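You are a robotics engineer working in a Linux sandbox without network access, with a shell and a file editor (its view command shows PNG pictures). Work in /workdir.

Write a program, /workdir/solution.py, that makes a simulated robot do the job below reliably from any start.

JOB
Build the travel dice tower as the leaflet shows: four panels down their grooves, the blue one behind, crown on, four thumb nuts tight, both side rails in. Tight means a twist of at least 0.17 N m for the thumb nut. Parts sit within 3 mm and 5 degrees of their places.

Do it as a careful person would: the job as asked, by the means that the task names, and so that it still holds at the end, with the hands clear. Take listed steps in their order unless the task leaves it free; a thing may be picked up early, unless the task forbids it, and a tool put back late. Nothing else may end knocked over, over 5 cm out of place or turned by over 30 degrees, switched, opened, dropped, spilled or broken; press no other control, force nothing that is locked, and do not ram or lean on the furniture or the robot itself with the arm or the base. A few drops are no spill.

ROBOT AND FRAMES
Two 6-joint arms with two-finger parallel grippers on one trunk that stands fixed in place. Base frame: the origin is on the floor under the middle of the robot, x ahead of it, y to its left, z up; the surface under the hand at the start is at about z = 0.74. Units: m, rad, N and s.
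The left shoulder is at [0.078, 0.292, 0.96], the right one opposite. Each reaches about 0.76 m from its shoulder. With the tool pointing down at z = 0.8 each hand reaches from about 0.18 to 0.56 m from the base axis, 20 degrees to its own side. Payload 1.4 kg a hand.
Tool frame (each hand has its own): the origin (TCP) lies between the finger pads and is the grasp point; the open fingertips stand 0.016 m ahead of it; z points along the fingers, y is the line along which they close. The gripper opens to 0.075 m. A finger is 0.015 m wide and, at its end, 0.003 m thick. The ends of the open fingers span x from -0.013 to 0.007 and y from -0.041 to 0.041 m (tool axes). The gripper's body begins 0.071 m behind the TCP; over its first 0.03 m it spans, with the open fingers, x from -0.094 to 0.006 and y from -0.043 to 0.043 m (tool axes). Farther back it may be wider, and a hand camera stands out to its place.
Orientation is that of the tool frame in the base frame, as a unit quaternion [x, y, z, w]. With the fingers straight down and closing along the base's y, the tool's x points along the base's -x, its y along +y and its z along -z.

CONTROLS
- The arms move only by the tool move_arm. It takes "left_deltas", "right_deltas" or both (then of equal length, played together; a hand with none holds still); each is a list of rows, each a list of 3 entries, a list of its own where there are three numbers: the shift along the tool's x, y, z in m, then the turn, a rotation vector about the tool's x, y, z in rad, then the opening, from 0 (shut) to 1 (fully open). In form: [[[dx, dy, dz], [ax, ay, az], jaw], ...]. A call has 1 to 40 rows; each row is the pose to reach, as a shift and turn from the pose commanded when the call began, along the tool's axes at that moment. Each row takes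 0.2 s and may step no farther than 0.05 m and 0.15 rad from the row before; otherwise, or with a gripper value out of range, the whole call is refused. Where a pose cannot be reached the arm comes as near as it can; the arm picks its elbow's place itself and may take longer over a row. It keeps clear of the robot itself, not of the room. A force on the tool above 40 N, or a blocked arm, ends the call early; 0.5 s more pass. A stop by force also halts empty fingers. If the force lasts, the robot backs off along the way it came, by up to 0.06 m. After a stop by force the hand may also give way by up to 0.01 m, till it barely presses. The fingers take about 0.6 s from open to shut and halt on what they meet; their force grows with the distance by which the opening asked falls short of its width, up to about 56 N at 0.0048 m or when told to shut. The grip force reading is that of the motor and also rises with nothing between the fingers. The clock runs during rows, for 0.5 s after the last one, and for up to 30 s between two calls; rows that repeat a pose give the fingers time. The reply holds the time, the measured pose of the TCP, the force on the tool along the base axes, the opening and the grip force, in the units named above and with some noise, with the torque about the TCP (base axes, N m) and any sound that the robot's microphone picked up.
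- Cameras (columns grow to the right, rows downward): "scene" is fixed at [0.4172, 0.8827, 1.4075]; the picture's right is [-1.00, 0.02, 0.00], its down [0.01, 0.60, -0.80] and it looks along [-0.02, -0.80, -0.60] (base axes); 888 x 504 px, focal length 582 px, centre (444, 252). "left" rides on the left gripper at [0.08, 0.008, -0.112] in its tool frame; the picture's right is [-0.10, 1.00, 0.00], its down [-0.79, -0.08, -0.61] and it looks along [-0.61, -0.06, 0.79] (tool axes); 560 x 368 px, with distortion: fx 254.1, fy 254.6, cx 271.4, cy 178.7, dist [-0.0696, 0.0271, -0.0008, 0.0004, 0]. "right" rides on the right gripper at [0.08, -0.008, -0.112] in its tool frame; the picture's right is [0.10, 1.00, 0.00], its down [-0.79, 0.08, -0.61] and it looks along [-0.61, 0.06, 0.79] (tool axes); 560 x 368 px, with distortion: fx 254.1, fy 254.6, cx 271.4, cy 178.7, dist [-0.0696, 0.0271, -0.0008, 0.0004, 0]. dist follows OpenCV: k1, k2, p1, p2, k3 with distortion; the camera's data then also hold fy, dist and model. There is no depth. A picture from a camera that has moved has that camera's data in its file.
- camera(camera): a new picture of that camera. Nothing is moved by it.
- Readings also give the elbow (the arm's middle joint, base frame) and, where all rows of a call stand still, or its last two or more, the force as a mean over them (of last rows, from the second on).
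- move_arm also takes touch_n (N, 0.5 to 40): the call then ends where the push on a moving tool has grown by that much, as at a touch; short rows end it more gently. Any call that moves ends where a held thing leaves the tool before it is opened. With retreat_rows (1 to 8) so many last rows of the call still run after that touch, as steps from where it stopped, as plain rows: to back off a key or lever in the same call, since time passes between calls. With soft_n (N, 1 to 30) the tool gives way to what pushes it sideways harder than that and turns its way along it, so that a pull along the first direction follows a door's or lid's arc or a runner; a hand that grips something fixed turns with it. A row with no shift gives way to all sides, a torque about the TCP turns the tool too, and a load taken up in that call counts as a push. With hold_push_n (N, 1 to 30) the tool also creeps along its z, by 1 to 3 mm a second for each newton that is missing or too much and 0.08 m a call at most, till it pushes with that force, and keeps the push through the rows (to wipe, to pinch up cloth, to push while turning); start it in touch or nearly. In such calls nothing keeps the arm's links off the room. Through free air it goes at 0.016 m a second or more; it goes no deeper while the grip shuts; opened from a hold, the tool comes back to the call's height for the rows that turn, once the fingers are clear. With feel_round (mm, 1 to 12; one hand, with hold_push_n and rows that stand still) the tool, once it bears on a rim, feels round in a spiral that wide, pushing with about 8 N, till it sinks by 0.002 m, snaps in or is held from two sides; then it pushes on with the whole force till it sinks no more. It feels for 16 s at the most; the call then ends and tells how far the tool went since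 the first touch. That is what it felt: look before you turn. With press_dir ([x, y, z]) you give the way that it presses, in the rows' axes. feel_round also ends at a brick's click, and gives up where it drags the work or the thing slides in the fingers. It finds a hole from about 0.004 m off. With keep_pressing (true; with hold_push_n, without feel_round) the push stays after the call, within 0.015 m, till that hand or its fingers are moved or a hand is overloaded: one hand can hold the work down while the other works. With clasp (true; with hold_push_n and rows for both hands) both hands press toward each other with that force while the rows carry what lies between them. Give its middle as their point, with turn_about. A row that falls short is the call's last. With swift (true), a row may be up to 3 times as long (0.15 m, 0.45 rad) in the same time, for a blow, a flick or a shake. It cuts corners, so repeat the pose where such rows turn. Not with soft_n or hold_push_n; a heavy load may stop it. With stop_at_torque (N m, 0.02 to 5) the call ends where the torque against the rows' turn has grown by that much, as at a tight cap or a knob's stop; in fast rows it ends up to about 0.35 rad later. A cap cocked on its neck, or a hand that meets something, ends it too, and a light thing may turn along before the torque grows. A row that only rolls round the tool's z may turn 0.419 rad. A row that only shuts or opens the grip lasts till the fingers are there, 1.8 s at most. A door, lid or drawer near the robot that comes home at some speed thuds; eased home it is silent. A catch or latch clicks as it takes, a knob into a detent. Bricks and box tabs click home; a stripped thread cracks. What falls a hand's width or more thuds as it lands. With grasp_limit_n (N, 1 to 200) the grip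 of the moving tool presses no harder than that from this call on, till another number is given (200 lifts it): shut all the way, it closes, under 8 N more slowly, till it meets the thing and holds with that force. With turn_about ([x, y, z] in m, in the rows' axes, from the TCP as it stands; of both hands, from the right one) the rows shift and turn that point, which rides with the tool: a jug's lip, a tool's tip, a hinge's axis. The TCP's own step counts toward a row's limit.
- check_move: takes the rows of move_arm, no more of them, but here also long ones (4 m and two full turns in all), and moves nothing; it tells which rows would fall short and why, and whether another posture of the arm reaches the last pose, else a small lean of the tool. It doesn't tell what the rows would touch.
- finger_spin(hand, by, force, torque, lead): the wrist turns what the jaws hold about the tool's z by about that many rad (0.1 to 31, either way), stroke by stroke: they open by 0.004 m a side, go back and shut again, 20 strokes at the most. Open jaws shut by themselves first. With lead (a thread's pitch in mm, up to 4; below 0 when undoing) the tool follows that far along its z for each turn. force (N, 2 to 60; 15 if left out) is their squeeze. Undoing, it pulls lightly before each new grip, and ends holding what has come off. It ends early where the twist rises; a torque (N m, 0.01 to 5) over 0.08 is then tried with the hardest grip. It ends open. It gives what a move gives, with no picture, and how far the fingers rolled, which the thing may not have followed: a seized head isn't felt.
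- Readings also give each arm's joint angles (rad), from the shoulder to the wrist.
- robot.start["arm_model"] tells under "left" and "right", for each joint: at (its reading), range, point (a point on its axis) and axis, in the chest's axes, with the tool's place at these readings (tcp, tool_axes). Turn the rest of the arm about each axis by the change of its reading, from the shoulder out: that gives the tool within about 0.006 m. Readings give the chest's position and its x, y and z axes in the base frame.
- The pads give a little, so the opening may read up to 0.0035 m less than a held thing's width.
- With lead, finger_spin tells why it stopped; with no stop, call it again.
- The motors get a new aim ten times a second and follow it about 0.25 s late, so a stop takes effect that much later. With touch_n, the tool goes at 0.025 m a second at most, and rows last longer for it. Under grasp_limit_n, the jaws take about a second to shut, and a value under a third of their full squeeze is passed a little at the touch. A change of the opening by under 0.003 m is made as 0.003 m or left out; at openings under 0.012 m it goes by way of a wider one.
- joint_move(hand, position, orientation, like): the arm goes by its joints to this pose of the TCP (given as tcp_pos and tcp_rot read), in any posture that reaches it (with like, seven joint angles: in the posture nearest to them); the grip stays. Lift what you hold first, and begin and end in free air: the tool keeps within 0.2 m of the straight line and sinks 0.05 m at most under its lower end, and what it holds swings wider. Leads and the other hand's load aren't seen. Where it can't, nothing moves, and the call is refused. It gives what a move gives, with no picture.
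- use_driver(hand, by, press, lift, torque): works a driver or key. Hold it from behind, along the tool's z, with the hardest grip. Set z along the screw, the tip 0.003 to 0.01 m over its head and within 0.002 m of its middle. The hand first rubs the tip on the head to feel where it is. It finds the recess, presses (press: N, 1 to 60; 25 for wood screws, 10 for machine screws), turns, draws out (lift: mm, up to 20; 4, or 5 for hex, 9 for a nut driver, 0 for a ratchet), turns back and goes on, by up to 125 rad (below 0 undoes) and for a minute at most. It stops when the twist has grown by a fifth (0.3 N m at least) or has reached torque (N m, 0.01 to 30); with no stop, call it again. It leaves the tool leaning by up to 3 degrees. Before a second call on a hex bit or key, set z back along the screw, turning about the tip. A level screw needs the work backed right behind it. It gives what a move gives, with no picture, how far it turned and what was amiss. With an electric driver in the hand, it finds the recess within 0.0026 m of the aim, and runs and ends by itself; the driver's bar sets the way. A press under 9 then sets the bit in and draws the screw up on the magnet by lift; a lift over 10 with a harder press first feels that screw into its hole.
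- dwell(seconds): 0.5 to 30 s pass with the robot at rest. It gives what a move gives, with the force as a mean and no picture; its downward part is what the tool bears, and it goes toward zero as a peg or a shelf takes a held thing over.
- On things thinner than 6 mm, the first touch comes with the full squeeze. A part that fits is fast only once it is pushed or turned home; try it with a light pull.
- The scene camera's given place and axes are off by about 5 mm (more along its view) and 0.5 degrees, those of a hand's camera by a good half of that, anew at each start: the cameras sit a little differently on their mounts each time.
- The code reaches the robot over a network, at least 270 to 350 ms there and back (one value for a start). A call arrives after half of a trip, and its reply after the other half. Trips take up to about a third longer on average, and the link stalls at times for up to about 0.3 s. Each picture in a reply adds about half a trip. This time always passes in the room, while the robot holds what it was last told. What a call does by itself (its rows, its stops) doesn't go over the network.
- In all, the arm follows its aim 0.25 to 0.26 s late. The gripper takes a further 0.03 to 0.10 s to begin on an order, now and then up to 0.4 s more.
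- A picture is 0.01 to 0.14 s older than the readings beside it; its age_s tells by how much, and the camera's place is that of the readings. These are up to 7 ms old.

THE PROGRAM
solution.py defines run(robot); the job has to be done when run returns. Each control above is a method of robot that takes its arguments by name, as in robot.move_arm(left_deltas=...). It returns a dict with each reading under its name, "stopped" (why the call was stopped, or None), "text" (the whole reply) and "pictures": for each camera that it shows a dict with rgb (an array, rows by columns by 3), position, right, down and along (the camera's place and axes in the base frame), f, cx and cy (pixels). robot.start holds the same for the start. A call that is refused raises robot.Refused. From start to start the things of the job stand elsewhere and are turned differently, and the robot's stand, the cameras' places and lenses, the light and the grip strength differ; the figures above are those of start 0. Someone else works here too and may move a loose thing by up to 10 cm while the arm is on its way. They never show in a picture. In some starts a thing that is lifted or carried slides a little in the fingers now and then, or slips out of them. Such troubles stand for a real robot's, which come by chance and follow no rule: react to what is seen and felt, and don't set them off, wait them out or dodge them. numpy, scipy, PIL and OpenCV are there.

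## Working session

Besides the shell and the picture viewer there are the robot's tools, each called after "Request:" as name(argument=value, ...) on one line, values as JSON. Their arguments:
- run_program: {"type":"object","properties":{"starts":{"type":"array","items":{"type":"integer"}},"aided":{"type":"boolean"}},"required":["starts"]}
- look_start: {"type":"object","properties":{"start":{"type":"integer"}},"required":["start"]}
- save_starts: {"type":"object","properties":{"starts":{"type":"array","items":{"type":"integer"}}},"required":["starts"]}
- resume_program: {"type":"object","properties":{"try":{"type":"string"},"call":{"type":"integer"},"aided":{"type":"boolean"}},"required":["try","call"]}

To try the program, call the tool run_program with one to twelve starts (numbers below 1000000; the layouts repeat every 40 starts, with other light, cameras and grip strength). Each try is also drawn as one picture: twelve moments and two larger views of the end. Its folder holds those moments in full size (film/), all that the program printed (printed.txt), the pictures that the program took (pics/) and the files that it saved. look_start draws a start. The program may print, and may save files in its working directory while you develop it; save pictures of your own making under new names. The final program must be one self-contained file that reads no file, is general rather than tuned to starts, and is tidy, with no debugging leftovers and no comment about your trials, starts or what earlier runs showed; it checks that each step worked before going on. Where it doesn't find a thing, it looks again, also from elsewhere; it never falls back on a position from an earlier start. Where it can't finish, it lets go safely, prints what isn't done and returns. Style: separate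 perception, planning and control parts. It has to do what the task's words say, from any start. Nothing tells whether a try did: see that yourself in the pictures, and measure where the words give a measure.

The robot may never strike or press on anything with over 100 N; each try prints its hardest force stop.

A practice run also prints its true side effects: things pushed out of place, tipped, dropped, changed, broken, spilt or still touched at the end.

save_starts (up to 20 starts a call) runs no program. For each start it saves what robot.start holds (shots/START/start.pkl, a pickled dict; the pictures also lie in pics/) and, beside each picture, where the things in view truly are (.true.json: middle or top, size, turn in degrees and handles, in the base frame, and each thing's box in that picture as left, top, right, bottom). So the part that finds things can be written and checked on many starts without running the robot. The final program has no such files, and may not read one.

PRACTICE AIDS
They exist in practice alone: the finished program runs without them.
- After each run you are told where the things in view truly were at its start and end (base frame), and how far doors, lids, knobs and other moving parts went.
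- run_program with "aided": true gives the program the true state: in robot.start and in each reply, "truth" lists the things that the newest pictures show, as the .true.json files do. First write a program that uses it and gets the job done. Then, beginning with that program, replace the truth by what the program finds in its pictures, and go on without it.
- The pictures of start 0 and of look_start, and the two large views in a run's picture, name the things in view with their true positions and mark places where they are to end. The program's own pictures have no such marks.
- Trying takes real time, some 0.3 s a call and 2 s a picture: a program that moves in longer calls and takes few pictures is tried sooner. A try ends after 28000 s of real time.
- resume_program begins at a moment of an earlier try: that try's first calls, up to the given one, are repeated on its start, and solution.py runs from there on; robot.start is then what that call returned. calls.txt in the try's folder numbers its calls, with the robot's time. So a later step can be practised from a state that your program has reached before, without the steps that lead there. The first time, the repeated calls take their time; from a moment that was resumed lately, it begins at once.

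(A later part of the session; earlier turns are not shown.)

```bash
cd /workdir && cat src/80_job.py | sed -n 1,420p
```

```text
# ======================================================================
# The job
# ======================================================================

JOLT = sd6(0.8, 0, 0, 0.4)
NUDGED = (sd6(3, 0.1, 0.05, 1.5),)
SHOVED = NUDGED + (sd6(12, 0.1, 0.05, 6),)
SLID = (sd_in_pads(3, 3), sd_in_pads(8, 9))
LIGHT_GRIP = 18
TWIST_AIMS = (0.34, 0.32, 0.3, 0.28)  # N m as read, friction included; less if the fingers keep slipping


class Builder:
    """The steps of the job and the skills that they share."""

    def __init__(self, robot):
        self.world = World(robot.start)
        self.arms = Arms(robot, self.world)
        self.start_pictures = robot.start['pictures']

    # -- looking

    def look(self, hand, *names, wider=NUDGED):
        """Takes a picture and corrects the poses of these things; tells for each whether it was seen."""
        world = self.world
        view, seen = world.view(hand, self.arms.picture(hand)), []
        for name in names:
            by_crown = name == 'frame' and world.things['crown'].parent == 'frame' and world.recognise(view, 'crown', wider)
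            if world.root(name):
                leeway = SLID[:1 + (name not in NUTS)] if name not in NUTS or world.root(name) == hand else ()
            else:
                leeway = () if by_crown or name != 'frame' and world.base(name) == 'frame' else wider
            seen.append(world.recognise(view, name, leeway) or by_crown or False)
        return seen

    def face(self, hand, groups, distances, unlike=(), **wishes):
        """Takes a hand to where its camera sees these groups of points."""
        for attempt in range(2):
            for q in choose_view(self.world, hand, groups, distances, unlike, **wishes):
                if np.array_equal(q, self.world.q[hand]) or self.arms.travel(hand, q, jaw=OPENING):
                    return self.world.camera(hand)[0][:3, 3]
            if attempt or self.holding(OTHER[hand]):
                raise Trouble(f'the {hand} hand finds no place to look from')
            self.arms.park(OTHER[hand])

    def holding(self, hand):
        return next((name for name in self.world.known() if self.world.things[name].parent == hand), None)

    def eye_at(self, point):
        """The free hand that is nearer to a point."""
        return max(SIDE, key=lambda hand: (not self.holding(hand), SIDE[hand] * point[1]))

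    def eye_for(self, name):
        world = self.world
        return self.eye_at((world.pose(name) if name in world.known() else world.things[name].last_seen)[:3, 3])

    def inspect(self, hand, name, also=(), before=(), unlike=(), wider=NUDGED, tries=3):
        """Looks at a thing from one place after another, until it is seen."""
        eyes, size = list(unlike), self.world.things[name].shape.radius
        for _ in range(tries):
            eyes.append(self.face(hand, [marks_of(self.world, name)], (0.17 + 0.6 * size, 0.22 + size), eyes))
            if self.look(hand, *before, name, *also, wider=wider)[len(before)]:
                return True
        return False

    def confirm(self, name, holder):
        """Whether a thing is seen where it is supposed to be, from each of two sides."""
        hand = self.eye_for(name)
        return (self.inspect(hand, name, before=[holder], wider=(), tries=2) and
                self.inspect(hand, name, before=[holder], unlike=[self.world.camera(hand)[0][:3, 3]], wider=(), tries=2))

    def find(self, hand, name, centre, reach):
        """Searches the table round a point for the frame, the stand or the tray."""
        world, eyes, thing = self.world, [], self.world.things[name]
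        near_yaw, shape = None if thing.last_seen is None else yaw_of(thing.last_seen), None
        if name == 'stand':
            shape = stand_shape([panel for panel in world.on('stand') if panel != 'clear'])
        elif name == 'frame':
            shape = frame_shape(b for part in world.on('frame') if part != 'clear'
                                for b in world.things[part].shape.placed(world.things[part].T))
        for attempt in range(7):
            spot = np.array(centre) + world.rng.uniform(-0.08, 0.08, 2) * (attempt > 0)
            eyes.append(self.face(hand, [disc(spot, 0.15, TABLE + 0.03)], (0.33, 0.45), eyes[-2:]))
            view = world.view(hand, self.arms.picture(hand))
            for seen in world.scan(view, name, centre, reach, shape, near_yaw=near_yaw if attempt < 4 else None)[:1]:
                if seen.merit() > 0.52:
                    world.adopt(hand, name, seen)
                    if self.inspect(hand, name, unlike=eyes[-1:], wider=SHOVED, tries=2):
                        return
                    world.forget(name, remember=False)
        raise Trouble(f'the {name} was not found')

    # -- the first look round

    def learn_cameras(self):
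        for hand in SIDE:
            picture = self.start_pictures[hand]
            for attempt in range(4):
                if self.world.learn_mount(hand, picture):
                    break
                self.arms.slide(hand, shift(0, 0.03 * SIDE[hand], 0) @ self.world.pose(hand) @ turn('z', 0.2))
                picture = self.arms.picture(hand)
            self.world.view(hand, picture)

    def survey(self):
        world = self.world
        if 'tray' not in world.known():
            self.find('right', 'tray', (0.44, -0.28), 0.2)
        if 'stand' not in world.known():
            self.find('left', 'stand', (0.41, 0.3), 0.2)
        self.arms.park('right')
        middle = (world.pose('stand')[:2, 3] + world.pose('tray')[:2, 3]) / 2
        if 'frame' not in world.known():
            self.find('left', 'frame', middle, 0.2)
        world.charted = True
        self.arms.park('left')
        if not self.inspect('right', 'frame', also=['tray', 'stand'], wider=SHOVED):
            world.forget('frame')
            raise Trouble('the frame is not where it was seen')
        self.find_fittings()
        self.arms.park('right')
        front = min(apply(world.pose(name), world.things[name].shape.corners)[:, 0].min() for name in ('stand', 'tray'))
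        strip = lattice(front - span(0, 0.13, 5), middle[1] + span(-0.1, 0.1, 5), [TABLE + MM])
        eyes = []
        while len(eyes) < 3 and (not eyes or world.table_edge > max(front - 0.07, 0.22)):
            eyes.append(self.face('left', [strip], (0.26, 0.34), eyes))
            self.look('left', 'frame', 'stand', 'tray')
            world.find_table_edge(world.latest['left'], front, middle[1])

    def find_fittings(self):
        """Searches the tray, and round where they were last, for the missing crown, nuts and rails."""
        world, eyes = self.world, []
        leads = {kind: [] for kind in (('crown',), NUTS, RAILS)}
        spots, unseen = places_to_search(world)
        near = np.linalg.norm(spots[:, None] - spots, axis=2) < 0.11
        for _ in range(18):
            if set(FITTINGS) <= set(world.known()):
                return
            unseen[world.solid(FITTINGS).distance(spots - (0, 0, 6 * MM)) < 0] = 0
            best = (near @ unseen + 0.01 * world.rng.random(len(spots))).argmax()
            hand, wanted = self.eye_at(spots[best]), near[best] & (unseen >= np.median(unseen[near[best]]))
            eyes.append(self.face(hand, [spots[wanted]], (0.22, 0.32), eyes[-2:]))
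            self.look(hand, 'tray', 'frame')
            for kind, poses in leads.items():
                world.spot_fittings(world.latest[hand], kind, spots[best], 0.16, poses)
            unseen[world.in_sight(hand, spots) & (np.linalg.norm(spots - spots[best], axis=1) < 0.16)] *= 0.45
            unseen[wanted] *= 0.8
        raise Trouble('not found: ' + ', '.join(name for name in FITTINGS if name not in world.known()))

    # -- taking and letting go

    def stand_off(self, hand, T, room=None):
        """Joint readings a little back from a tool pose; with `room`, where that has space for them."""
        poses = np.array([shift(0, 0, up) @ T @ shift(0, 0, -back) for up, back in
                          [(0.012, 0.045), (0.005, 0.04), (0.03, 0.02), (0.042, 0.0), (0.0, 0.03)]])
        q, slack = self.world.joints_for(hand, within_reach(hand, poses, self.world.joints_for))
        return q[np.minimum(np.minimum(slack, room.gaps(q) if room else 1), SPARE_REACH / 2).argmax()]

    def reach_for(self, hand, name, grip):
        """Looks at a thing from just above and goes down round it with open fingers."""
        world, arms, kind = self.world, self.arms, kind_of(name)
        planned, holder = world.pose(name), world.things[name].parent
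        arms.go(hand, self.stand_off(hand, planned @ grip, Room(world, hand, opening=OPENING, partner=False)), jaw=OPENING)
        seen = self.look(hand, *([holder] if holder else ['tray'] * (name in FITTINGS)), name)
        if not (seen[-1] or holder and seen[0]) or apart(planned, world.pose(name))[0] > 0.012:
            raise Trouble(f'the {name} is not where it was')
        T = world.pose(name) @ grip
        arms.slide(hand, T @ shift(0, 0, -0.03), jaw=WIDTH[kind] + MARGIN[kind])
        arms.sync(hand)
        arms.slide(hand, T @ shift(0, 0, -0.01), step=7 * MM)
        arms.settle(hand, T, within=1.2 * MM)

    def feels(self, hand, name):
        """Whether the fingers stand as far apart as this thing is wide."""
        return -3.5 * MM < self.world.opening[hand] - WIDTH[kind_of(name)] < 2.5 * MM

    def take(self, hand, name, grip):
        world = self.world
        self.reach_for(hand, name, grip)
        self.arms.grip(hand, 0)
        print('gripped', name, world.opening[hand], untwist(inv(grip) @ world.relative(hand, name)))
        if not self.feels(hand, name):
            self.let_go(hand)
            raise Trouble(f'the fingers missed the {name}')
        world.things[name].taken_from = world.things[name].parent, world.things[name].T
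        world.put(name, hand, self.between_pads(world.relative(name, hand), grip), sd_in_pads(1.5, 1.2))

    def lift(self, hand, name):
        self.arms.slide(hand, shift(0, 0, 0.035) @ self.arms.target(hand), step=6 * MM)
        self.arms.sync(hand)
        self.look(hand, name)

    @staticmethod
    def between_pads(held, grip):
        """A thing's pose in the tool, squared up and centred as the pads make it."""
        off = untwist(held @ grip)
        return twist(off * [1, 0, 1, 0, 1, 0]) @ inv(grip)

    def let_go(self, hand):
        """Opens the fingers a little and draws the hand back."""
        world, arms = self.world, self.arms
        arms.grip(hand, min(world.opening[hand] + RELEASE, OPENING))
        arms.slide(hand, world.chain(hand, self.stand_off(hand, arms.target(hand)))[6])

    # -- the frame

    def place_frame(self):
        """Carries the empty frame to where both hands reach it."""
        world = self.world
        goal = choose_frame_place(world)
        for _ in range(8):
            distance, angle = apart(world.pose('frame'), goal)
            if distance < 7 * MM and angle < 0.06:
                return
            way = frame_way(world, goal)
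            hand, grip, count = choose_frame_grip(world, way)
            if hand is None:
                raise Trouble('the frame is out of reach')
            self.arms.park(OTHER[hand])
            self.take(hand, 'frame', grip)
            self.carry_frame(hand, way[:count])
            if not self.inspect(hand, 'frame', also=['stand', 'tray'], wider=SHOVED):
                raise Trouble('the frame is not where it was put')
        raise Trouble('the frame does not get to its place')

    def carry_frame(self, hand, way):
        world, arms = self.world, self.arms
        grip, unloaded = inv(world.things['frame'].T), arms.lag[hand]
        raised = shift(0, 0, 9 * MM) @ arms.target(hand)
        for _ in range(4):
            arms.slide(hand, raised, step=4 * MM)
            arms.sync(hand)
            print('lift', untwist(inv(raised) @ world.pose(hand)), untwist(arms.lag[hand]), arms.reply[hand + '_force'])
        arms.follow(hand, shift(0, 0, 9 * MM) @ way @ grip)
        print('carried', untwist(inv(way[-1]) @ world.pose('frame')))
        arms.sync(hand)
        arms.slide(hand, shift(0, 0, 5 * MM) @ way[-1] @ grip, step=3 * MM)
        arms.lag[hand] = unloaded
        arms.slide(hand, way[-1] @ grip, step=3 * MM)
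        print('down', untwist(inv(way[-1]) @ world.pose('frame')))
        self.leave_frame(hand)
        self.let_go(hand)

    def leave_frame(self, hand):
        """Lowers the frame onto the table, unless it stands there already."""
        world, T = self.world, self.world.pose('frame')
        standing = flat(T[0, 3], T[1, 3], TABLE, yaw_of(T))
        if T[2, 3] > TABLE + 3 * MM and self.feels(hand, 'frame'):
            self.arms.slide(hand, standing @ inv(world.things['frame'].T), step=3 * MM)
        world.put('frame', None, standing, sd6(3, 0.2, 0.05, 1.5))

    # -- parts on their way to the frame

    def fetch(self, hand, name, seat):
        """Takes and lifts a part, unless the hand has it already, and tells its way into its seat."""
        world, frame = self.world, self.world.pose('frame')[None]
        if self.holding(hand) != name:
            plan = rate_plans(world, hand, name, seat, frame)[1][0]
            if plan is None:
                raise Trouble(f'the {name} is out of reach')
            self.take(hand, name, plan[0])
            self.lift(hand, name)
        return rate_plans(world, hand, name, seat, frame, inv(world.relative(name, hand)))[1][0][1]

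    def tool_for(self, hand, name, T):
        """The tool's pose that gives a held part this pose in the frame."""
        return self.world.pose('frame') @ T @ inv(self.world.relative(name, hand))

    def watch(self, hand, way):
        """Measures a held part against the frame with both cameras; tells how much doubt (m) is left."""
        world, name = self.world, way.name
        seen = np.array([self.look(eye, 'frame', name) for eye in (hand, OTHER[hand])], bool)
        doubt = max(world.doubt(name, 'frame', (s * way.half * MM, 0, 0)) for s in (-1, 1))
        print('watch', way.values(world.relative(name, 'frame')), 'doubt %.2f' % (1000 * doubt))
        return doubt if seen.any(0).all() else math.inf

    def present(self, hand, way):
        """Brings a held part near its seat, and the other hand to where it sees both."""
        world, name, eyes = self.world, way.name, []
        q = world.joints_for(hand, np.array([self.tool_for(hand, name, T) for T in way.passes()]))[0]
        self.arms.go(hand, q[1])
        mouth = apply(world.pose('frame') @ way.seat, (0, 0, way.depth * MM))
        for bearable in (1.05, 1.2, 1.6):
            groups = [marks_of(world, 'frame', mouth), marks_of(world, name, mouth)]
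            near, steep = ((0.11, 0.19), 0.0) if name in NUTS else ((0.17, 0.25), 0.3)
            eyes.append(self.face(OTHER[hand], groups, near, eyes, partner=q, steep=steep))
            if self.watch(hand, way) < bearable * MM:
                return self.arms.sync(hand)
        raise Trouble(f'the {name} cannot be seen well enough over the frame')

    def steer(self, hand, way, *rows):
        """Takes a held part through rows of Entry values; tells where it has got to."""
        self.arms.follow(hand, [self.tool_for(hand, way.name, way.pose(*row)) for row in rows])
        at = way.values(self.world.relative(way.name, 'frame'))
        print('steer', np.array(rows[-1]), '->', at, self.arms.reply[hand + '_force'])
        return at

    def poise(self, hand, way, values, within=1.2 * MM):
        self.arms.settle(hand, self.tool_for(hand, way.name, way.pose(*values)), way.half * MM * 2, within, 5 * MM)

    def deliver(self, hand, name, seat, insert, holder='frame'):
        """Puts a part in a seat by the given skill, which tells whether it went in."""
        world, way, done = self.world, self.fetch(hand, name, seat), False
        self.present(hand, way)
        try:
            done = insert(hand, way)
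        finally:
            world.loosen('frame', JOLT)
            if not done and self.feels(hand, name):
                self.withdraw(hand, way)
        if not done:
            raise Trouble(f'the {name} did not go in')
        T = way.seat @ shift(0, 0, NUT_TRAVEL * MM * (insert == self.insert_nut))
        drop = max((world.relative(name, 'frame') - T)[2, 3] / MM, 0)
        world.put(name, holder, world.relative('frame', holder) @ T, sd6(0.5, 1.2 + 0.5 * drop, 0.3, 0.3))
        if name in RAILS:
            world.loosen(name, np.array([2 * MM, 0, 1.5 * MM, 0, 0.04, 0]))
        self.let_go(hand)

    def fit_part(self, name):
        """Takes a part to its seat with the hand that reaches best; a nut may change hands on the crown."""
        world, seat = self.world, SEAT[name]
        if world.things[name].parent != 'frame' or name in RAILS and self.stands_high(name):
            if name in PANELS and world.things[name].parent is None:
                self.take_up_fallen(name)
            hand = world.root(name)
            if not hand:
                if name in NUTS:
                    self.stand_up(name)
                hand, rating = choose_hand(world, name, seat)
                if name in NUTS and rating < 0.02 and world.pose(name)[2, 3] < TABLE + 0.1:
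                    self.deliver(choose_hand(world, name, NUT_REST)[0], name, NUT_REST, self.set_down, 'crown')
                    hand = choose_hand(world, name, seat)[0]
            self.deliver(hand, name, seat, getattr(self, 'insert_' + kind_of(name)))
        self.check_seated(name)

    def withdraw(self, hand, way):
        height = way.values(self.world.relative(way.name, 'frame'))[2]
        self.arms.slide(hand, shift(0, 0, (12 - min(height, 0)) * MM) @ self.world.pose(hand), step=5 * MM)
        self.arms.sync(hand)

    def stands_high(self, name):
        """Looks at a part that has been let go, and tells whether it has stuck on its way down."""
        world, eyes = self.world, []
        seen = any([self.look(eye, 'frame', name, wider=())[1] for eye in SIDE])
        for bearable in (1, 1.3) if name in RAILS else (2,):
            if not seen or max(world.doubt(name, 'frame', end) for end in ends_of(name)) > bearable * MM:
                seen |= self.inspect(self.eye_for(name), name, before=['frame'], unlike=eyes, wider=())
                eyes.append(world.camera(self.eye_for(name))[0][:3, 3])
        if not seen or self.over_seat(name) < -2.5:
            world.forget(name)
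            raise Trouble(f'the {name} is not seen in its place')
        print('seated', untwist(inv(SEAT[name]) @ world.relative(name, 'frame')), self.over_seat(name), max(world.doubt(name, 'frame', end) for end in ends_of(name)))
        return self.over_seat(name) > {'panel': 4, 'crown': 2, 'rail': 3.2, 'nut': math.inf}[kind_of(name)]

    def over_seat(self, name):
        """How far (mm) a part is above its seat, at its higher end."""
        return (apply(self.world.relative(name, 'frame'), ends_of(name))[:, 2].max() - SEAT[name][2, 3]) / MM

    def check_seated(self, name):
        """Sees that a part is in its seat; a panel or the crown is pressed home if it stands high."""
        high = self.stands_high(name)
        if high and name not in RAILS:
            self.press_home(name)
            high = self.stands_high(name)
        if high:
            raise Trouble(f'the {name} does not go home')
        if name in PANELS:
            self.note_home(name, self.world.things[name].T, 0.4)

    def note_home(self, name, T, doubt):
        """Takes a part that had the pose T in the frame to have sunk into its seat."""
        self.world.put(name, 'frame', shift(0, 0, (SEAT[name] - T)[2, 3]) @ T, sd6(0.5, doubt, 0.3, 0.3))

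    def press_home(self, name):
        """Takes hold of a part that has stuck and works it down."""
        world = self.world
        hand = choose_hand(world, name, SEAT[name])[0]
        plan = rate_plans(world, hand, name, SEAT[name], world.pose('frame')[None])[1][0]
        if plan is None:
            raise Trouble(f'the {name} is out of reach')
        self.take(hand, name, plan[0])
        T = world.things[name].taken_from[1]
        self.arms.follow(hand, [self.tool_for(hand, name, shift(0, 0, (SEAT[name][2, 3] - T[2, 3] - 8 * MM) * k / 16) @ T
                                              @ turn('y', 0.02 * math.sin(k * math.pi / 2))) for k in range(1, 17)])
        self.note_home(name, T, 1.2)
        self.let_go(hand)

    def lower_home(self, hand, way, reach):
        """Lets a part that has entered down into its seat, as far as the fingers have room."""
        short = shortfall(self.world, way, inv(self.world.relative(way.name, hand)))
        goal, height = (short or -5) - way.depth, way.values(self.world.relative(way.name, 'frame'))[2]
        while height > short + 3 - way.depth:
            low = max(goal, height - 55)
            before, height = height, self.steer(hand, way, *[(reach, 0, h) for h in np.arange(low, height, 5)[::-1]])[2]
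            if height > before - 2:
                return height < short + (25 if way.name in PANELS else 5) - way.depth
        return True

    # -- the skills for each kind of part

    def insert_panel(self, hand, way):
        """One corner of the foot is swept along a post till it slips into the groove; then the other sinks in."""
        self.arms.slide(hand, self.tool_for(hand, way.name, way.pose(*OVER_GROOVE)), step=5 * MM)
        self.arms.sync(hand)
        self.watch(hand, way)
        self.poise(hand, way, (31, -2, -4, 0.1, 0.16))
        at = self.steer(hand, way, *np.linspace((31, -2, -4, 0.1, 0.16), (38.5, -2, -4, 0.1, 0.16), 5))
        inside, last = min(at[0] + 2.4, 38.5), (38.5, -2, -4, 0.1, 0.16)
        for sweep in (5, -6, 8, -9):
            far, pressed = (41, sweep, -4, 0.1, 0.16), (43.5, 0, -4, 0.1, 0.08)
            at, last = self.steer(hand, way, *np.linspace(last, far, 9), *np.linspace(far, pressed, 7)), pressed
            if at[0] > inside:
                break
        self.steer(hand, way, *np.linspace(pressed, (43.5, 0, -4, 0.1, 0), 4),
                   *[(43.5 - k / 5, 0, -4 - k / 3, 0.1 - k / 150, 0.025 * math.sin(k * math.pi / 3)) for k in range(1, 13)],
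                   *np.linspace((41, 0, -8, 0.02, 0), (40, 0, -16, 0, 0), 4))
        for swing in (0.04, 0.07, None):
```

```bash
cd /workdir && cat src/80_job.py | sed -n 420,729p
```

```text
        for swing in (0.04, 0.07, None):
            at = way.values(self.world.relative(way.name, 'frame'))
            if at[2] + 79 * at[3] < -8:
                return self.lower_home(hand, way, PANEL_HALF)
            if swing:
                self.steer(hand, way, *[(42, 0, -12 - k / 4, 0, swing * math.sin(k * math.pi / 4)) for k in range(1, 17)])
        return False

    def insert_crown(self, hand, way):
        """The crown circles a little as it sinks onto the studs' points."""
        self.poise(hand, way, (0, 0, 4))
        self.watch(hand, way)
        self.poise(hand, way, (0, 0, 3), 0.8 * MM)
        for radius in (1.5, 3, 4.5):
            t = np.arange(1, 19)
            wide = radius * np.minimum(1, np.minimum(t, 18 - t) / 4)
            at = self.steer(hand, way, *np.column_stack([wide * np.cos(t), wide * np.sin(t), 2 - 0.55 * t, 0 * t, 0.008 * wide * np.sin(0.6 * t)]))
            if at[2] < -4.5:
                return self.lower_home(hand, way, 0)
        return False

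    def insert_rail(self, hand, way):
        """One end of the rail goes into the slot and, clear of its floor, along to its end; then the other sinks in."""
        self.arms.slide(hand, self.tool_for(hand, way.name, way.pose(46, 0, 7, 0.08)), step=5 * MM)
        self.arms.sync(hand)
        self.watch(hand, way)
        self.poise(hand, way, (46, 0, 3, 0.08))
        for swing in (1.5, 3, 4.5):
            self.steer(hand, way, *[(46, swing * math.sin(k * math.pi / 3), 2 - 0.65 * k, 0.08) for k in range(1, 13)])
            self.steer(hand, way, *[(reach, 0, -3.5, 0.08) for reach in span(47, 53 + swing / 2, 7)])
            at = self.steer(hand, way, *[(54 - k / 4, 0, -4 - 0.45 * k, max(0.08 - 0.009 * k, -0.01), 0.012 * swing * math.sin(k * math.pi / 3))
                                         for k in range(1, 13)], (48, 0, -10), (48, 0, -10))
            if max(at[2], at[2] + 96 * at[3]) < -4:
                return True
            self.steer(hand, way, (48, 0, -4, 0.04), (46, 0, -1, 0.08))
        return False

    def set_down(self, hand, way):
        self.poise(hand, way, (0, 0, 3 - way.depth))
        return self.steer(hand, way, *[(0, 0, h - way.depth) for h in (1, -1, -3, -3)])[2] < 2 - way.depth

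    def insert_nut(self, hand, way):
        """The nut is set on the stud's point, turned and pulled lightly, at spot after spot till it holds."""
        self.poise(hand, way, (0, 0, 5))
        for radius, count in [(0, 1), (0, 1), (1.8, 5), (3.4, 9)]:
            self.watch(hand, way)
            for angle in np.arange(count) * 4 * math.pi / count:
                x, y = radius * math.cos(angle), radius * math.sin(angle)
                self.poise(hand, way, (x, y, 3.5), 0.8 * MM)
                self.steer(hand, way, *[(x, y, height) for height in (2.5, 1.5, 0.5, -0.5, -1.5, -3)],
                           *[(x + 1.5 * math.cos(t), y + 1.5 * math.sin(t), -4) for t in range(7)])
                pressed = self.steer(hand, way, *[(x, y, -5, 0, yaw) for yaw in span(0, FIRST_TURN, 10)])[2]
                pulled = self.steer(hand, way, *[(x, y, height, 0, FIRST_TURN) for height in (0, 6, 6, 6)])[2]
                if pulled < min(pressed + 5, 1.6):
                    self.steer(hand, way, *[(x, y, -3, 0, FIRST_TURN)] * 2)
                    return True
        return False

    def screw_down(self, name):
        """Turns a nut down its thread, stroke by stroke with a light grip, and then tight."""
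        world, arms = self.world, self.arms
        if world.things[name].parent != 'frame':
            self.fit_part(name)
        hand, G = choose_stroke(world, name)
        if hand is None:
            raise Trouble(f'the {name} is out of reach')
        arms.park(OTHER[hand])
        self.reach_for(hand, name, G[0])
        arms.lag[hand], wide, height, down = np.eye(4), WIDTH['nut'] + MARGIN['nut'], NUT_TRAVEL, False
        aims = itertools.chain(TWIST_AIMS, itertools.repeat(TWIST_AIMS[-1]))
        for _ in range(int(12 + 10 * NUT_TRAVEL / (STROKE_STEP * len(G)))):
            nut = world.pose(name)
            here = np.argmin([apart(world.pose(hand), T)[1] for T in nut @ G])
            back = nut @ G[np.r_[here:0:-3, 0, 0, 0]]
            arms.follow(hand, back, [wide] * (len(back) - 1) + [0], swift=True, grasp_limit_n=HARDEST_GRIP if down else LIGHT_GRIP)
            if not self.feels(hand, name):
                raise Trouble(f'the fingers missed the {name}')
            if down:
                resists = self.tighten(hand, nut, G[0], next(aims))
            else:
                arms.follow(hand, nut @ G[np.r_[2:len(G):2, -1]], swift=True, stop_at_torque=0.1)
                resists = bool(arms.reply['stopped'])
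            arms.grip(hand, wide)
            world.loosen(name, sd6(0, 0.6, 0, 0))
            world.loosen('frame', JOLT / 3)
            if not any(self.look(hand, 'frame', name)):
                raise Trouble('the frame is not where it was')
            before, height = height, self.over_seat(name)
            print('stroke', height, down, resists)
            if down and resists and height < 1.5:
                return self.let_go(hand)
            down = not down and (resists and height < 1.5 or max(before, height) < 0.2)
        raise Trouble(f'the {name} does not get tight')

    def tighten(self, hand, nut, grip, aim):
        """Turns by small steps till the twist is there, and presses the tower down so that it doesn't turn along."""
        arms, pressed, twists = self.arms, shift(0, 0, -12 * MM) @ nut, [0.0]
        arms.follow(hand, through([nut @ grip, pressed @ grip], 4 * MM, 1))
        for angle in np.arange(0.05, 0.85, 0.05):
            arms.follow(hand, [pressed @ turn('z', -angle) @ grip] * 2)
            twists.append(arms.reply[hand + '_ft_torque'][2])
            if np.mean(twists[-2:]) > aim:
                break
        arms.follow(hand, through([pressed @ turn('z', -angle) @ grip, nut @ turn('z', 0.05 - angle) @ grip], 4 * MM, 1))
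        print('twists', twists)
        return np.mean(twists[-2:]) > aim

    # -- when something has gone wrong

    def free_hand(self, hand):
        """Notes a part that has left the fingers; lets go of what isn't carried, and lifts the hand."""
        world, name = self.world, self.holding(hand)
        if name == 'frame':
            self.leave_frame(hand)
        elif name and self.feels(hand, name):
            return
        elif name:
            world.forget(name)
        if world.opening[hand] < OPENING - 5 * MM:
            self.let_go(hand)
        self.arms.rise(hand)

    def relocate(self, name):
        """Looks at the frame, the stand or the tray, and searches for it if it has gone; tells how far it moved."""
        world, hand = self.world, self.eye_for(name)
        if name in world.known():
            before = world.pose(name)
            if self.inspect(hand, name, wider=SHOVED, tries=2):
                return apart(before, world.pose(name))[0]
            world.forget(name)
        self.find(hand, name, world.things[name].last_seen[:2, 3], 0.14)
        return apart(world.things[name].last_seen, world.pose(name))[0]

    def seek(self, name):
        """Looks for a part that has gone: in its seat if it was there, where it was taken from, then round about."""
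        world, thing = self.world, self.world.things[name]
        world.forget(name)
        places = [thing.taken_from] if thing.taken_from else []
        if places and np.linalg.norm((inv(world.pose('frame') @ SEAT[name]) @ thing.last_seen)[:2, 3]) < 0.025:
            places.insert(0, ('frame', SEAT[name] @ shift(0, 0, 3 * MM)))
        for holder, T in places:
            world.put(name, holder, T, sd6(1, 3, 0.5, 1))
            if self.confirm(name, holder or 'tray') and (holder != 'frame' or self.over_seat(name) > -2.5):
                return
            world.forget(name, remember=False)
        if name in PANELS:
            return self.find_fallen(name)
        try:
            self.find_fittings()
        except Trouble:
            if name in NUTS:
                raise
            self.find_fallen(name)

    def find_fallen(self, name):
        """Searches round where it was last for a panel, a rail or the crown that may lie or lean in any way."""
        world, eyes = self.world, []
        for attempt in range(8):
            spot = world.things[name].last_seen[:2, 3] + world.rng.uniform(-0.15, 0.15, 2) * min(attempt / 2, 1)
            hand = self.eye_at(spot)
            eyes.append(self.face(hand, [disc(spot, 0.14, TABLE + 0.03)], (0.3, 0.42), eyes[-2:]))
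            self.look(hand, *BASES)
            if world.spot_fallen(world.latest[hand], name, spot) and self.confirm(name, 'frame'):
                return
            world.forget(name, remember=False)
        raise Trouble(f'the {name} was not found')

    def set_aside(self, hand, name, T):
        """Sets a held part down in the open, with the tool at the pose T."""
        world, arms = self.world, self.arms
        arms.go(hand, world.joints_for(hand, shift(0, 0, 0.03) @ T)[0])
        arms.settle(hand, T, within=1.5 * MM)
        world.things[name].taken_from = None, world.pose(name)
        world.put(name, None, world.pose(name), sd6(3, 3, 2, 1))
        self.let_go(hand)

    def take_up_fallen(self, name):
        """Takes up a fallen panel by its rim; while the grip won't do for the tower, it is set down more handily."""
        world = self.world
        for _ in range(4):
            hand, grip, slant, T = choose_rescue(world, name)
            if hand is None:
                break
            self.take(hand, name, grip @ slant)
            grip = head_first(world, name, grip)
            world.put(name, hand, inv(grip), sd_in_pads(3, 3))
            self.lift(hand, name)
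            if T is None:
                return
            self.set_aside(hand, name, T @ inv(grip) @ inv(world.relative(name, hand)))
            if not self.confirm(name, 'stand'):
                raise Trouble(f'the {name} is not where it was put')
        raise Trouble(f'the fallen {name} cannot be taken up')

    def study_nut(self, name):
        """Looks closely at a loose nut from several sides, and notes which way up it lies."""
        world, hand, eyes, views = self.world, self.eye_for(name), [], []
        middle, weight, rival = apply(world.pose(name), world.things[name].shape.middle), 0, 0
        while len(views) < 3 or len(views) < 6 and rival > 0.82 * weight:
            eyes.append(self.face(hand, [marks_of(world, name)], (0.14, 0.2), eyes[-3:], steep=0.1))
            self.look(hand, 'tray', 'frame')
            views.append(world.rests_seen(world.latest[hand], name, middle))
            T, weight, rival = weigh_rests(views)
        print('postures', T is not None and posture_of(T), weight, rival, len(views))
        if weight < 3 * len(views):
            world.forget(name)
            raise Trouble(f'the {name} is not where it was')
        world.put(name, None, T, sd6(3, 0.3, 0.1, 10))
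        world.recognise(world.latest[hand], name)

    def stand_up(self, name):
        """Rights a fallen nut: the hand takes it leaning one way and sets it down leaning the other."""
        world, tumbles = self.world, 0
        while posture_of(world.pose(name)):
            hand, grip, T = choose_tumble(world, name)
            tumbles += 1
            if hand is None or tumbles > 5:
                raise Trouble(f'the fallen {name} cannot be stood up')
            self.take(hand, name, grip)
            self.lift(hand, name)
            self.set_aside(hand, name, T)
            self.study_nut(name)

    def put_back(self, hand):
        """Sets a held part down where it was taken from."""
        world, arms, name = self.world, self.arms, self.holding(hand)
        holder, T = world.things[name].taken_from
        clear = 22 * MM if holder == 'stand' else 3 * MM

        def tool(up, across=0.0):
            return shift(0, 0, up) @ world.pose(holder) @ T @ shift(0, across) @ inv(world.relative(name, hand))
        arms.go(hand, world.joints_for(hand, tool(0.035))[0])
        self.look(hand, holder or 'tray', name)
        arms.settle(hand, tool(clear))
        arms.follow(hand, [tool(up, 0.1 * up * math.sin(k)) for k, up in enumerate(np.arange(clear, -3 * MM, -MM))])
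        world.put(name, holder, T, sd6(1.5, 0.5, 0.5, 1))
        self.let_go(hand)

    def survey_again(self, subject):
        """Finds the frame anew, and the stand or the tray that a step takes its part from."""
        world, thing = self.world, self.world.things.get(subject)
        self.relocate('frame')
        for name in ('stand', 'tray'):
            needed = subject == 'frame' or thing and thing.parent not in ('frame', *SIDE) and (subject in PANELS) == (name == 'stand')
            if (needed or name not in world.known()) and self.relocate(name) > 5 * MM and name == 'tray':
                for fitting in set(FITTINGS) & set(world.on(None)):
                    world.forget(fitting)

    def recover(self, subject, afresh):
        """Frees the hands and finds again what a step needs; with `afresh`, a held part is put back first."""
        world = self.world
        for hand in SIDE:
            self.free_hand(hand)
        if world.table_edge is None:
            return
        try:
            world.charted = False
            self.survey_again(subject)
            world.charted = subject not in PANELS
            if subject in SEAT and world.root(subject) not in SIDE:
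                if subject not in world.known() or not self.inspect(self.eye_for(subject), subject, tries=2):
                    self.seek(subject)
        finally:
            world.charted = True
        if afresh and world.root(subject) in SIDE:
            self.put_back(world.root(subject))
        self.find_fittings()
        if subject in NUTS and world.things[subject].parent in (None, 'crown'):
            self.study_nut(subject)

    # -- the leaflet

    def steps(self):
        """Each step's title, the thing that it handles, and its action."""
        def each(verb, action, names):
            return [(f'{verb} the {name}', name, functools.partial(action, name)) for name in names]
        return [('learn the cameras', None, self.learn_cameras), ('find the kit', None, self.survey),
                ('set the frame', 'frame', self.place_frame), *each('fit', self.fit_part, PANELS + ('crown',) + NUTS),
                *each('tighten', self.screw_down, NUTS), *each('fit', self.fit_part, RAILS)]

    def clear_hands(self):
        """Puts back what the hands still hold and takes them away from the work."""
        for hand in SIDE:
            self.free_hand(hand)
            if self.holding(hand):
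                self.put_back(hand)
        for hand in SIDE:
            self.arms.park(hand)

    def insist(self, title, subject, action):
        """Tries a step several times, each time a little differently; tells whether it worked."""
        for attempt in range(7):
            self.world.whim = 0.005 * attempt
            try:
                if attempt:
                    self.recover(subject, afresh=attempt in (3, 5))
                action()
                return True
            except (Trouble, np.linalg.LinAlgError) as trouble:
                print(f'{title}: {trouble}', loud=True)
        return False


def run(robot):
    builder = Builder(robot)
    left_over = list(itertools.dropwhile(lambda step: builder.insist(*step), builder.steps()))
    titles = [title for title, _, _ in left_over]
    if not builder.insist('clear the hands', None, builder.clear_hands):
        titles.append('clear the hands')
    print('Not done: ' + ', '.join(titles) if titles else 'The dice tower is built.', loud=True)
```

```bash
cd /workdir && cat src/50_world.py
```

```text
def sd6(sideways, up, tilt, yaw):
    """Standard deviations of a pose: two in mm, two in degrees."""
    return np.array([sideways * MM, sideways * MM, up * MM] + [math.radians(a) for a in (tilt, tilt, yaw)])


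def sd_in_pads(slide, pitch):
    """The same for a thing between the pads: it slides (mm) and turns (degrees) along them."""
    return np.r_[slide * MM, 0.4 * MM, slide * MM, np.radians([0.6, pitch, 0.6])]


class Thing:
    """A part of the scene. T is its pose in its parent: another thing, a hand or (None) the room."""

    def __init__(self, shape, block, period, opaque):
        self.shape, self.block, self.period, self.opaque = shape, block, period, opaque
        self.merit = 0.35 if not opaque else 0.5 if period else 0.4
        self.parent = self.T = self.last_seen = self.taken_from = None


class World:
    """A Kalman filter over the poses of all things and over what the arms' readings get wrong."""

    PLAY = np.array([2.5, 2.0, 2.0, 2.5, 3.0, 4.0]) * 1e-3
    ARM_DOUBT = {'base': sd6(5, 5, 0.8, 0.2), 'zero': np.full(6, 0.03), 'play': PLAY, 'sag': np.array([1e-3, 4e-3]),
                 'tool': sd6(0.7, 0.7, 0.15, 0.15), 'mount': np.r_[2 * MM, 2 * MM, 4 * MM, np.full(3, 0.005)]}
    MODEL_DOUBT = np.diag(sd6(0.15, 0.15, 0.06, 0.06) ** 2)
    NUT_DEPTH_DOUBT = 0.025  # the share by which so small a thing's distance may be misjudged

    def __init__(self, start):
        self.rng = np.random.default_rng(0)
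        self.x, self.P, self.blocks, self.things = np.zeros(0), np.zeros((0, 0)), {}, {}
        self.q, self.mount, self.opening, self.latest = {}, {}, {}, {}
        self.table_edge, self.charted, self.whim = None, False, 0.0
        for hand in SIDE:
            for name, sd in self.ARM_DOUBT.items():
                self.blocks[hand, name] = self._grow(sd)
            self.x[self.blocks[hand, 'sag']] = 0.5e-3, 10e-3
            self.q[hand] = np.delete(start['arm_model'][hand]['at'], 2)
            self.mount[hand] = inv(links(hand, self.q[hand])[6]) @ View(hand, start['pictures'][hand]).read_pose
            self.opening[hand] = start[hand + '_grip_width']
        self.fingers = finger_shape()
        kinds = [('frame', frame_shape(), 360), ('stand', stand_shape(), 360), ('tray', tray_shape(), 180),
                 ('crown', crown_shape(), 90)]
        kinds += [(name, panel_shape(name), 360 if name in PANEL_RAMP else 180) for name in PANELS]
        kinds += [(name, nut_shape(), 0) for name in NUTS] + [(name, rail_shape(), 180) for name in RAILS]
        for name, shape, period in kinds:
            self.things[name] = Thing(shape, self._grow(np.ones(6)), math.radians(period), name != 'clear')
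        for name in PANELS:
            self.put(name, 'stand', IN_STAND[name], sd6(0.5, 0.2, 0.5, 0.3))

    def _grow(self, sd):
        n = len(self.x)
        self.x = np.r_[self.x, np.zeros(len(sd))]
        self.P = np.pad(self.P, (0, len(sd)))
        self.P[n:, n:] = np.diag(sd ** 2)
        return slice(n, len(self.x))

    # -- the arms

    def _value(self, hand, name):
        return self.x[self.blocks[hand, name]]

    def _joint_errors(self, hand, q):
        return (self._value(hand, 'zero') + self._value(hand, 'play')
                + gravity_torques(hand, q) * np.repeat(self._value(hand, 'sag'), 3))

    def chain(self, hand, q):
        """The true poses of the links and the tool at these joint readings."""
        chain = links(hand, q + self._joint_errors(hand, q), shoulder(hand) @ twist(self._value(hand, 'base')))
        return chain[:6] + [chain[6] @ twist(self._value(hand, 'tool'))]

    def joints_for(self, hand, T):
        """The joint readings at which the tool truly has these poses, and the reach left over."""
        base = shoulder(hand) @ twist(self._value(hand, 'base'))
        q, slack = solve_joints(hand, shoulder(hand) @ inv(base) @ T @ inv(twist(self._value(hand, 'tool'))))
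        q = q - self._joint_errors(hand, q - self._value(hand, 'zero'))
        return q, np.minimum(slack, slack_of(q))

    def _arm(self, hand):
        """The true tool pose, and its derivative by the state."""
        chain, torque = self.chain(hand, self.q[hand]), gravity_torques(hand, self.q[hand])
        sag = np.column_stack([torque * (np.arange(6) < 3), torque * (np.arange(6) >= 3)])
        axes = np.array(joint_axes(hand, chain))
        screws = np.hstack([np.cross([T[:3, 3] for T in chain[:6]], axes), axes]).T
        J = np.zeros((6, len(self.x)))
        for name, block in [('base', adjoint(shoulder(hand))), ('zero', screws), ('play', screws),
                            ('sag', screws @ sag), ('tool', adjoint(chain[6]))]:
            J[:, self.blocks[hand, name]] = block
        return chain[6], J

    def camera_in_tool(self, hand):
        return self.mount[hand] @ twist(self._value(hand, 'mount'))

    def note_joints(self, hand, q, detour=0.0):
        """New readings. The play in the joints is forgotten as the arm moves."""
        way = max(np.linalg.norm(q - self.q[hand]), detour)
        keep = math.exp(-way / 0.6 - 0.1 * min(way / 0.02, 1))
        block = self.blocks[hand, 'play']
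        self.x[block] *= keep
        self.P[block] *= keep
        self.P[:, block] *= keep
        self.P[block, block] += np.diag(self.PLAY ** 2) * (1 - keep ** 2)
        self.q[hand] = q

    # -- the things

    def locate(self, name):
        """The pose of a thing or tool in the room, and its derivative (a twist of the room) by the state."""
        if name is None:
            return np.eye(4), np.zeros((6, len(self.x)))
        if name in SIDE:
            return self._arm(name)
        thing = self.things[name]
        T, J = self.locate(thing.parent)
        T = T @ thing.T
        J[:, thing.block] = adjoint(T)
        return T, J

    def pose(self, name):
        return self.locate(name)[0]

    def relative(self, name, to):
        return inv(self.pose(to)) @ self.pose(name)

    def known(self):
        return [name for name in self.things if self.root(name) not in self.things]

    def root(self, name):
        """What a thing's pose hangs on: a hand, None (the room), or a thing whose place is not known."""
        while name in self.things and self.things[name].T is not None:
            name = self.things[name].parent
        return name

    def base(self, name):
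        """The thing that another stands on or in and moves with; else that one itself."""
        while self.things[name].parent in self.things:
            name = self.things[name].parent
        return name

    def put(self, name, parent, T, sd):
        """Starts a thing anew at a pose in its parent."""
        thing = self.things[name]
        thing.parent, thing.T = parent, T
        self.P[thing.block], self.P[:, thing.block] = 0, 0
        self.loosen(name, sd)

    def spread(self, name, sd):
        """The covariance for deviations in the parent's axes: about a thing's middle or, if it is held, the tool."""
        thing = self.things[name]
        about = adjoint(inv(thing.T) if thing.parent in SIDE else pose(thing.T[:3, :3].T, thing.shape.middle))
        return about @ np.diag(sd ** 2) @ about.T

    def loosen(self, name, sd):
        block = self.things[name].block
        self.P[block, block] += self.spread(name, sd)

    def forget(self, name, remember=True):
        thing = self.things[name]
        if remember and name in self.known():
            thing.last_seen = self.pose(name)
        thing.parent = thing.T = None

    def on(self, holder):
        return [name for name, thing in self.things.items() if thing.parent == holder]

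    def doubt(self, name, to, point):
        """The standard deviation (m) of where a point of one thing lies in another."""
        (T, J), (_, J_to) = self.locate(name), self.locate(to)
        J = (adjoint(inv(T @ pose(None, point))) @ (J - J_to))[:3]
        return math.sqrt(np.linalg.eigvalsh(J @ self.P @ J.T)[-1])

    # -- pictures

    def view(self, hand, picture):
        view = View(hand, picture)
        self.note_joints(hand, solve_joints(hand, view.read_pose @ inv(self.mount[hand]))[0])
        view.mask_gripper(inv(self.camera_in_tool(hand)), self.opening[hand])
        self.latest[hand] = view
        return view

    def camera(self, hand):
        T, J = self.locate(hand)
        T = T @ self.camera_in_tool(hand)
        J[:, self.blocks[hand, 'mount']] = adjoint(T)
        return T, J

    def expect(self, hand, name):
        """A thing's pose in a hand's camera, its derivative by the state and its covariance."""
        (camera, J_camera), (T, J) = self.camera(hand), self.locate(name)
        J = adjoint(inv(T)) @ (J - J_camera)
        return inv(camera) @ T, J, J @ self.P @ J.T + self.MODEL_DOUBT

    def screens(self, hand, but=(), frame=None):
        """All that can hide things from a hand's camera, as one solid."""
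        other, into = OTHER[hand], np.eye(4) if frame is None else inv(frame)
        boxes = gripper_boxes(self.opening[other], into @ self.pose(other))
        for name in self.known():
            if name not in but and self.things[name].opaque:
                boxes += self.things[name].shape.placed(into @ self.pose(name))
        return Solid(boxes)

    def in_sight(self, hand, P):
        """Whether these points show in a hand's latest picture."""
        camera = self.camera(hand)[0]
        return self.latest[hand].shows(apply(inv(camera), P)) & ~self.screens(hand).hides(camera[:3, 3], P)

    def fitter(self, view, name, shape=None):
        others = self.screens(view.hand, [name], self.camera(view.hand)[0])
        return Fit(view, shape or self.things[name].shape, others, self.rng)

    def sight(self, view, name, extra=None, tries=2):
        """Looks for a thing near where it is expected; `extra` is how far its base may have moved."""
        C, _, cov = self.expect(view.hand, name)
        if extra is not None:
            into = adjoint(self.relative(self.base(name), name))
            cov = cov + into @ self.spread(self.base(name), extra) @ into.T
        return self.fitter(view, name).best(C, cov, tries)

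    def _blind_spot(self, hand, name, C):
        """What edges tell badly: a nut's distance, and how a panel seen edge-on sits along the pads."""
        if name in PANELS and self.things[name].parent == hand:
            return self.spread(name, sd_in_pads(6, 6) * (1, 0, 1, 0, 1, 0))
        ray = np.r_[inv(C)[:3, 3], 0, 0, 0] * self.NUT_DEPTH_DOUBT * (name in NUTS)
        return np.outer(ray, ray)

    def _innovation(self, hand, name, sighting):
        C, J, _ = self.expect(hand, name)
        H = sighting.information
        scale = np.linalg.inv(np.eye(6) + H @ (self.MODEL_DOUBT + self._blind_spot(hand, name, C)))
        pull = scale @ (H @ untwist(inv(C) @ sighting.C) + sighting.gradient)
        return J, scale @ H, pull

    def surprise(self, hand, name, sighting):
        """How far a sighting lies from what was expected (chi square)."""
        J, H, pull = self._innovation(hand, name, sighting)
        gain = np.linalg.solve(np.eye(6) + H @ J @ self.P @ J.T, pull)
        return float(gain @ np.linalg.lstsq(H, pull, rcond=1e-9)[0])

    def accept(self, hand, name, sighting):
        J, H, pull = self._innovation(hand, name, sighting)
        PJ = self.P @ J.T
        K = PJ @ np.linalg.inv(np.eye(6) + H @ J @ PJ)
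        self.x += K @ pull
        self.P -= K @ H @ PJ.T
        self.P = (self.P + self.P.T) / 2
        for name in self.known():
            thing = self.things[name]
            thing.T = thing.T @ twist(self.x[thing.block])
            self.x[thing.block] = 0

    def learn_mount(self, hand, picture):
        """Finds the camera's true place on the hand from the open fingers in its picture."""
        view = View(hand, picture)
        C, block = inv(self.camera_in_tool(hand)), self.blocks[hand, 'mount']
        J = np.zeros((6, len(self.x)))
        J[:, block] = -adjoint(inv(C))
        seen = Fit(view, self.fingers, Solid([]), self.rng).best(C, J @ self.P @ J.T + 4 * self.MODEL_DOUBT, tries=3)
        if seen is None or seen.matched < 0.7:
            return False
        H = 0.5 * seen.information
        PJ = self.P @ J.T
        K = PJ @ np.linalg.inv(np.eye(6) + H @ J @ PJ)
        self.x += K @ (H @ untwist(inv(C) @ seen.C) + 0.5 * seen.gradient)
        self.P -= K @ H @ PJ.T
        return True

    def recognise(self, view, name, wider=()):
        """Corrects a thing's pose from a view. True: seen. False: missing. None: it can't show."""
        thing = self.things[name]
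        if self.fitter(view, name).outline(self.expect(view.hand, name)[0])[4].sum() < (18 if name in NUTS else 25):
            return None
        for extra in (None, *wider):
            seen = self.sight(view, name, extra)
            if seen is None or seen.merit() < thing.merit + 0.08 * (extra is not None):
                continue
            if self.surprise(view.hand, name, seen) > 40:
                if not wider:
                    continue
                self.loosen(self.base(name), wider[0] if extra is None else extra)
            if self.surprise(view.hand, name, seen) < 60:
                self.accept(view.hand, name, seen)
                return True
        return False

    def solid(self, names):
        return Solid(b for name in self.known() if name in names for b in self.things[name].shape.placed(self.pose(name)))

    def ground(self, name, spots):
        """The height of what a thing would stand on at these spots."""
        levels = TABLE + np.array([0, TRAY_FLOOR, BASE_TOP, STAND_TOP, POST_TOP + CROWN_HEIGHT]) * MM
        under = spots[:, None] * (1, 1, 0) + np.outer(levels - MM, (0, 0, 1))
        bearers = () if name in BASES else BASES + ('crown',) * (name in NUTS)
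        return np.where(self.solid(bearers).distance(under) < 0, levels, TABLE).max(1)

    def scan(self, view, name, centre, reach, shape=None, keep=4, near_yaw=None, lean=POSTURES[0], propped=False):
        """Sightings of a thing within reach of a point, at rest in the pose `lean`; `propped`: only roughly so."""
        fit = self.fitter(view, name, shape)
        shape, period = fit.shape, self.things[name].period if abs(lean[2, 2]) > 0.99 else 2 * math.pi
        camera, J_camera = self.camera(view.hand)
        step = np.clip(shape.radius / 8, 5 * MM, 14 * MM)
        offsets = np.arange(-reach, reach + 1e-9, step)
        spots = lattice(centre[0] + offsets, centre[1] + offsets, [TABLE])
        spots[:, 2] = self.ground(name, spots)
        body = apply(lean, np.vstack([shape.middle, (shape.corners + shape.middle) / 2]))
        spots = spots[view.shows(apply(inv(camera), spots[:, None] + body)).mean(1) > 0.3]
        spots = spots[self.screens(view.hand, [name]).distance(spots + body[0]) > 0.5 * shape.extent.min()]
        if not len(spots):
            return []
        places, scores = [], []
        for yaw in np.linspace(0, period, max(1, int(period * shape.radius / step / 1.3)), endpoint=False):
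            if near_yaw is not None and abs(wrap(yaw - near_yaw, period)) > 1.2:
                continue
            typical = inv(camera) @ flat(*spots.mean(0), yaw) @ lean
            scores.append(Fit(view, shape, Solid([]), self.rng).scores(
                typical, inv(camera) @ flat(*spots.T, yaw) @ lean, 2.5 if step < 9 * MM else 4, 70))
            places.append(np.column_stack([spots, np.full(len(spots), yaw)]))
        places, scores, found = np.vstack(places), np.concatenate(scores), []
        sd = sd6(0.7 * step / MM, *((10, 7) if propped else (0.5, 0.2)), math.degrees(0.7 * step / shape.radius))
        pivot = pose(None, body[0] * propped)
        for _ in range(keep):
            place = places[scores.argmax()]
            scores[(np.linalg.norm(places[:, :2] - place[:2], axis=1) < max(3 * step, 0.025))
                   & (np.abs(wrap(places[:, 3] - place[3], period or 1)) < 0.35)] = -1
            T, about = flat(*place), adjoint(inv(lean) @ pivot)
            J = (adjoint(inv(T @ pivot)) @ J_camera) * np.array([0, 0, 1, 1, 1, 0])[:, None]
            cov = about @ (J @ self.P @ J.T + np.diag(sd ** 2)) @ about.T
            seen = fit.best(inv(camera) @ T @ lean, cov)
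            if seen and seen.merit() > 0.3:
                found.append(max(seen, fit.best(seen.C, 0.2 * cov) or seen, key=Sighting.merit))
        return sorted(found, key=Sighting.merit, reverse=True)

    def at_rest(self, hand, name, sighting):
        """The pose of rest in the room that a sighting tells."""
        T = self.camera(hand)[0] @ sighting.C
        L = level(T)
        return flat(L[0, 3], L[1, 3], self.ground(name, L[None, :3, 3])[0], yaw_of(L)) @ POSTURES[posture_of(T)]

    def adopt(self, hand, name, sighting):
        """Takes a sighting of a thing at rest as its first."""
        self.put(name, None, self.at_rest(hand, name, sighting), sd6(30, 0.3, 0.1, 10))
        self.accept(hand, name, sighting)

    def rests_seen(self, view, name, middle):
        """The poses of rest that a view allows for a nut near a point, each with its evidence."""
        return [(self.at_rest(view.hand, name, seen), seen.evidence()) for posture, lean in enumerate(POSTURES)
                for seen in self.scan(view, name, middle, 0.02, keep=5 if posture in TILTED else 2, lean=lean)]

    def spot_fittings(self, view, names, centre, reach, leads):
        """Searches a view for the missing ones of these like parts.

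        Two views have to agree on each; `leads` holds the poses that only one has shown so far.
        """
        missing, thing, fresh = [name for name in names if name not in self.known()], self.things[names[0]], []
        may_have_fallen = names == NUTS and any(self.things[name].last_seen is not None for name in missing)
        found = [seen for lean in (POSTURES if may_have_fallen else POSTURES[:1]) if missing
                 for seen in self.scan(view, missing[0], centre, reach, keep=4 + 2 * len(names), lean=lean)]
        for seen in sorted(found, key=Sighting.merit, reverse=True):
            T = level(self.at_rest(view.hand, names[0], seen))
            foot = apply(T, thing.shape.points * (0.8, 0.8, 0) + (0, 0, 4 * MM))
            if (not missing or seen.merit() < (0.42 if names == NUTS else 0.56) or seen.colour < 0.6
                    or (self.solid(self.things).distance(foot) < 0.5 * MM).mean() > 0.05):
                continue
            if any(apart(T, L)[0] < 6 * MM and abs(wrap(yaw_of(T) - yaw_of(L), thing.period or 0.1)) < 0.1 for L in leads):
                self.adopt(view.hand, missing.pop(0), seen)
            else:
                fresh.append(T)
        taken = self.solid(self.things)
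        leads[:] = [L for L in fresh + leads if taken.distance(apply(L, thing.shape.middle)) > 3 * MM]

    def spot_fallen(self, view, name, centre):
        """Takes the best sighting of a part that may lie or lean in any way as its first; False if there is none."""
        shape, camera, taken = self.things[name].shape, self.camera(view.hand)[0], self.solid(self.things)
        found = [seen for lean in leanings(name, shape)
                 for seen in self.scan(view, name, centre, 0.14, keep=1 + (name not in PANEL_RAMP), lean=lean, propped=True)]
        for seen in sorted(found, key=Sighting.evidence, reverse=True):
            T = camera @ seen.C
            P = apply(T, shape.points)
            if seen.merit() > 0.55 and P[:, 2].min() > TABLE - 0.012 and (taken.distance(P) < -4 * MM).mean() < 0.25:
                upside_down = T[2, 2] < 0 and name not in PANEL_RAMP
                self.put(name, None, T @ end_for_end(shape) if upside_down else T, sd6(8, 8, 5, 5))
                return self.recognise(view, name)
        return False

    def find_table_edge(self, view, front, y):
        """Follows the wood from the things' front toward the robot, as far as it shows."""
        into, edge = inv(self.camera(view.hand)[0]), front
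        for x in np.arange(front, 0.15, -3 * MM):
            P = lattice([x], y + np.linspace(-0.15, 0.15, 30), [TABLE + MM])
            P = apply(into, P[self.in_sight(view.hand, P)])
            if len(P) >= 6 and view.sample(view.colour('wood'), view.project(P)).mean() > 0.5:
                edge = x
            elif edge - x > 0.015:
                break
        self.table_edge = min(edge, self.table_edge or edge)


def weigh_rests(views):
    """From the rests that several views allow: the likeliest, its evidence, and that of the best that lies otherwise."""
    def alike(A, B):
        return A[:3, 2] @ B[:3, 2] > 0.87
    rests = [T for view in views for T, _ in view]
    weights = [sum(max([weight for B, weight in view if alike(A, B)], default=0) for view in views) for A in rests]
    if not rests:
        return None, 0, 0
    best = rests[np.argmax(weights)]
    clearest = max((entry for view in views for entry in view if alike(best, entry[0])), key=lambda entry: entry[1])[0]
    return clearest, max(weights), max([weight for T, weight in zip(rests, weights) if not alike(best, T)], default=0)
```

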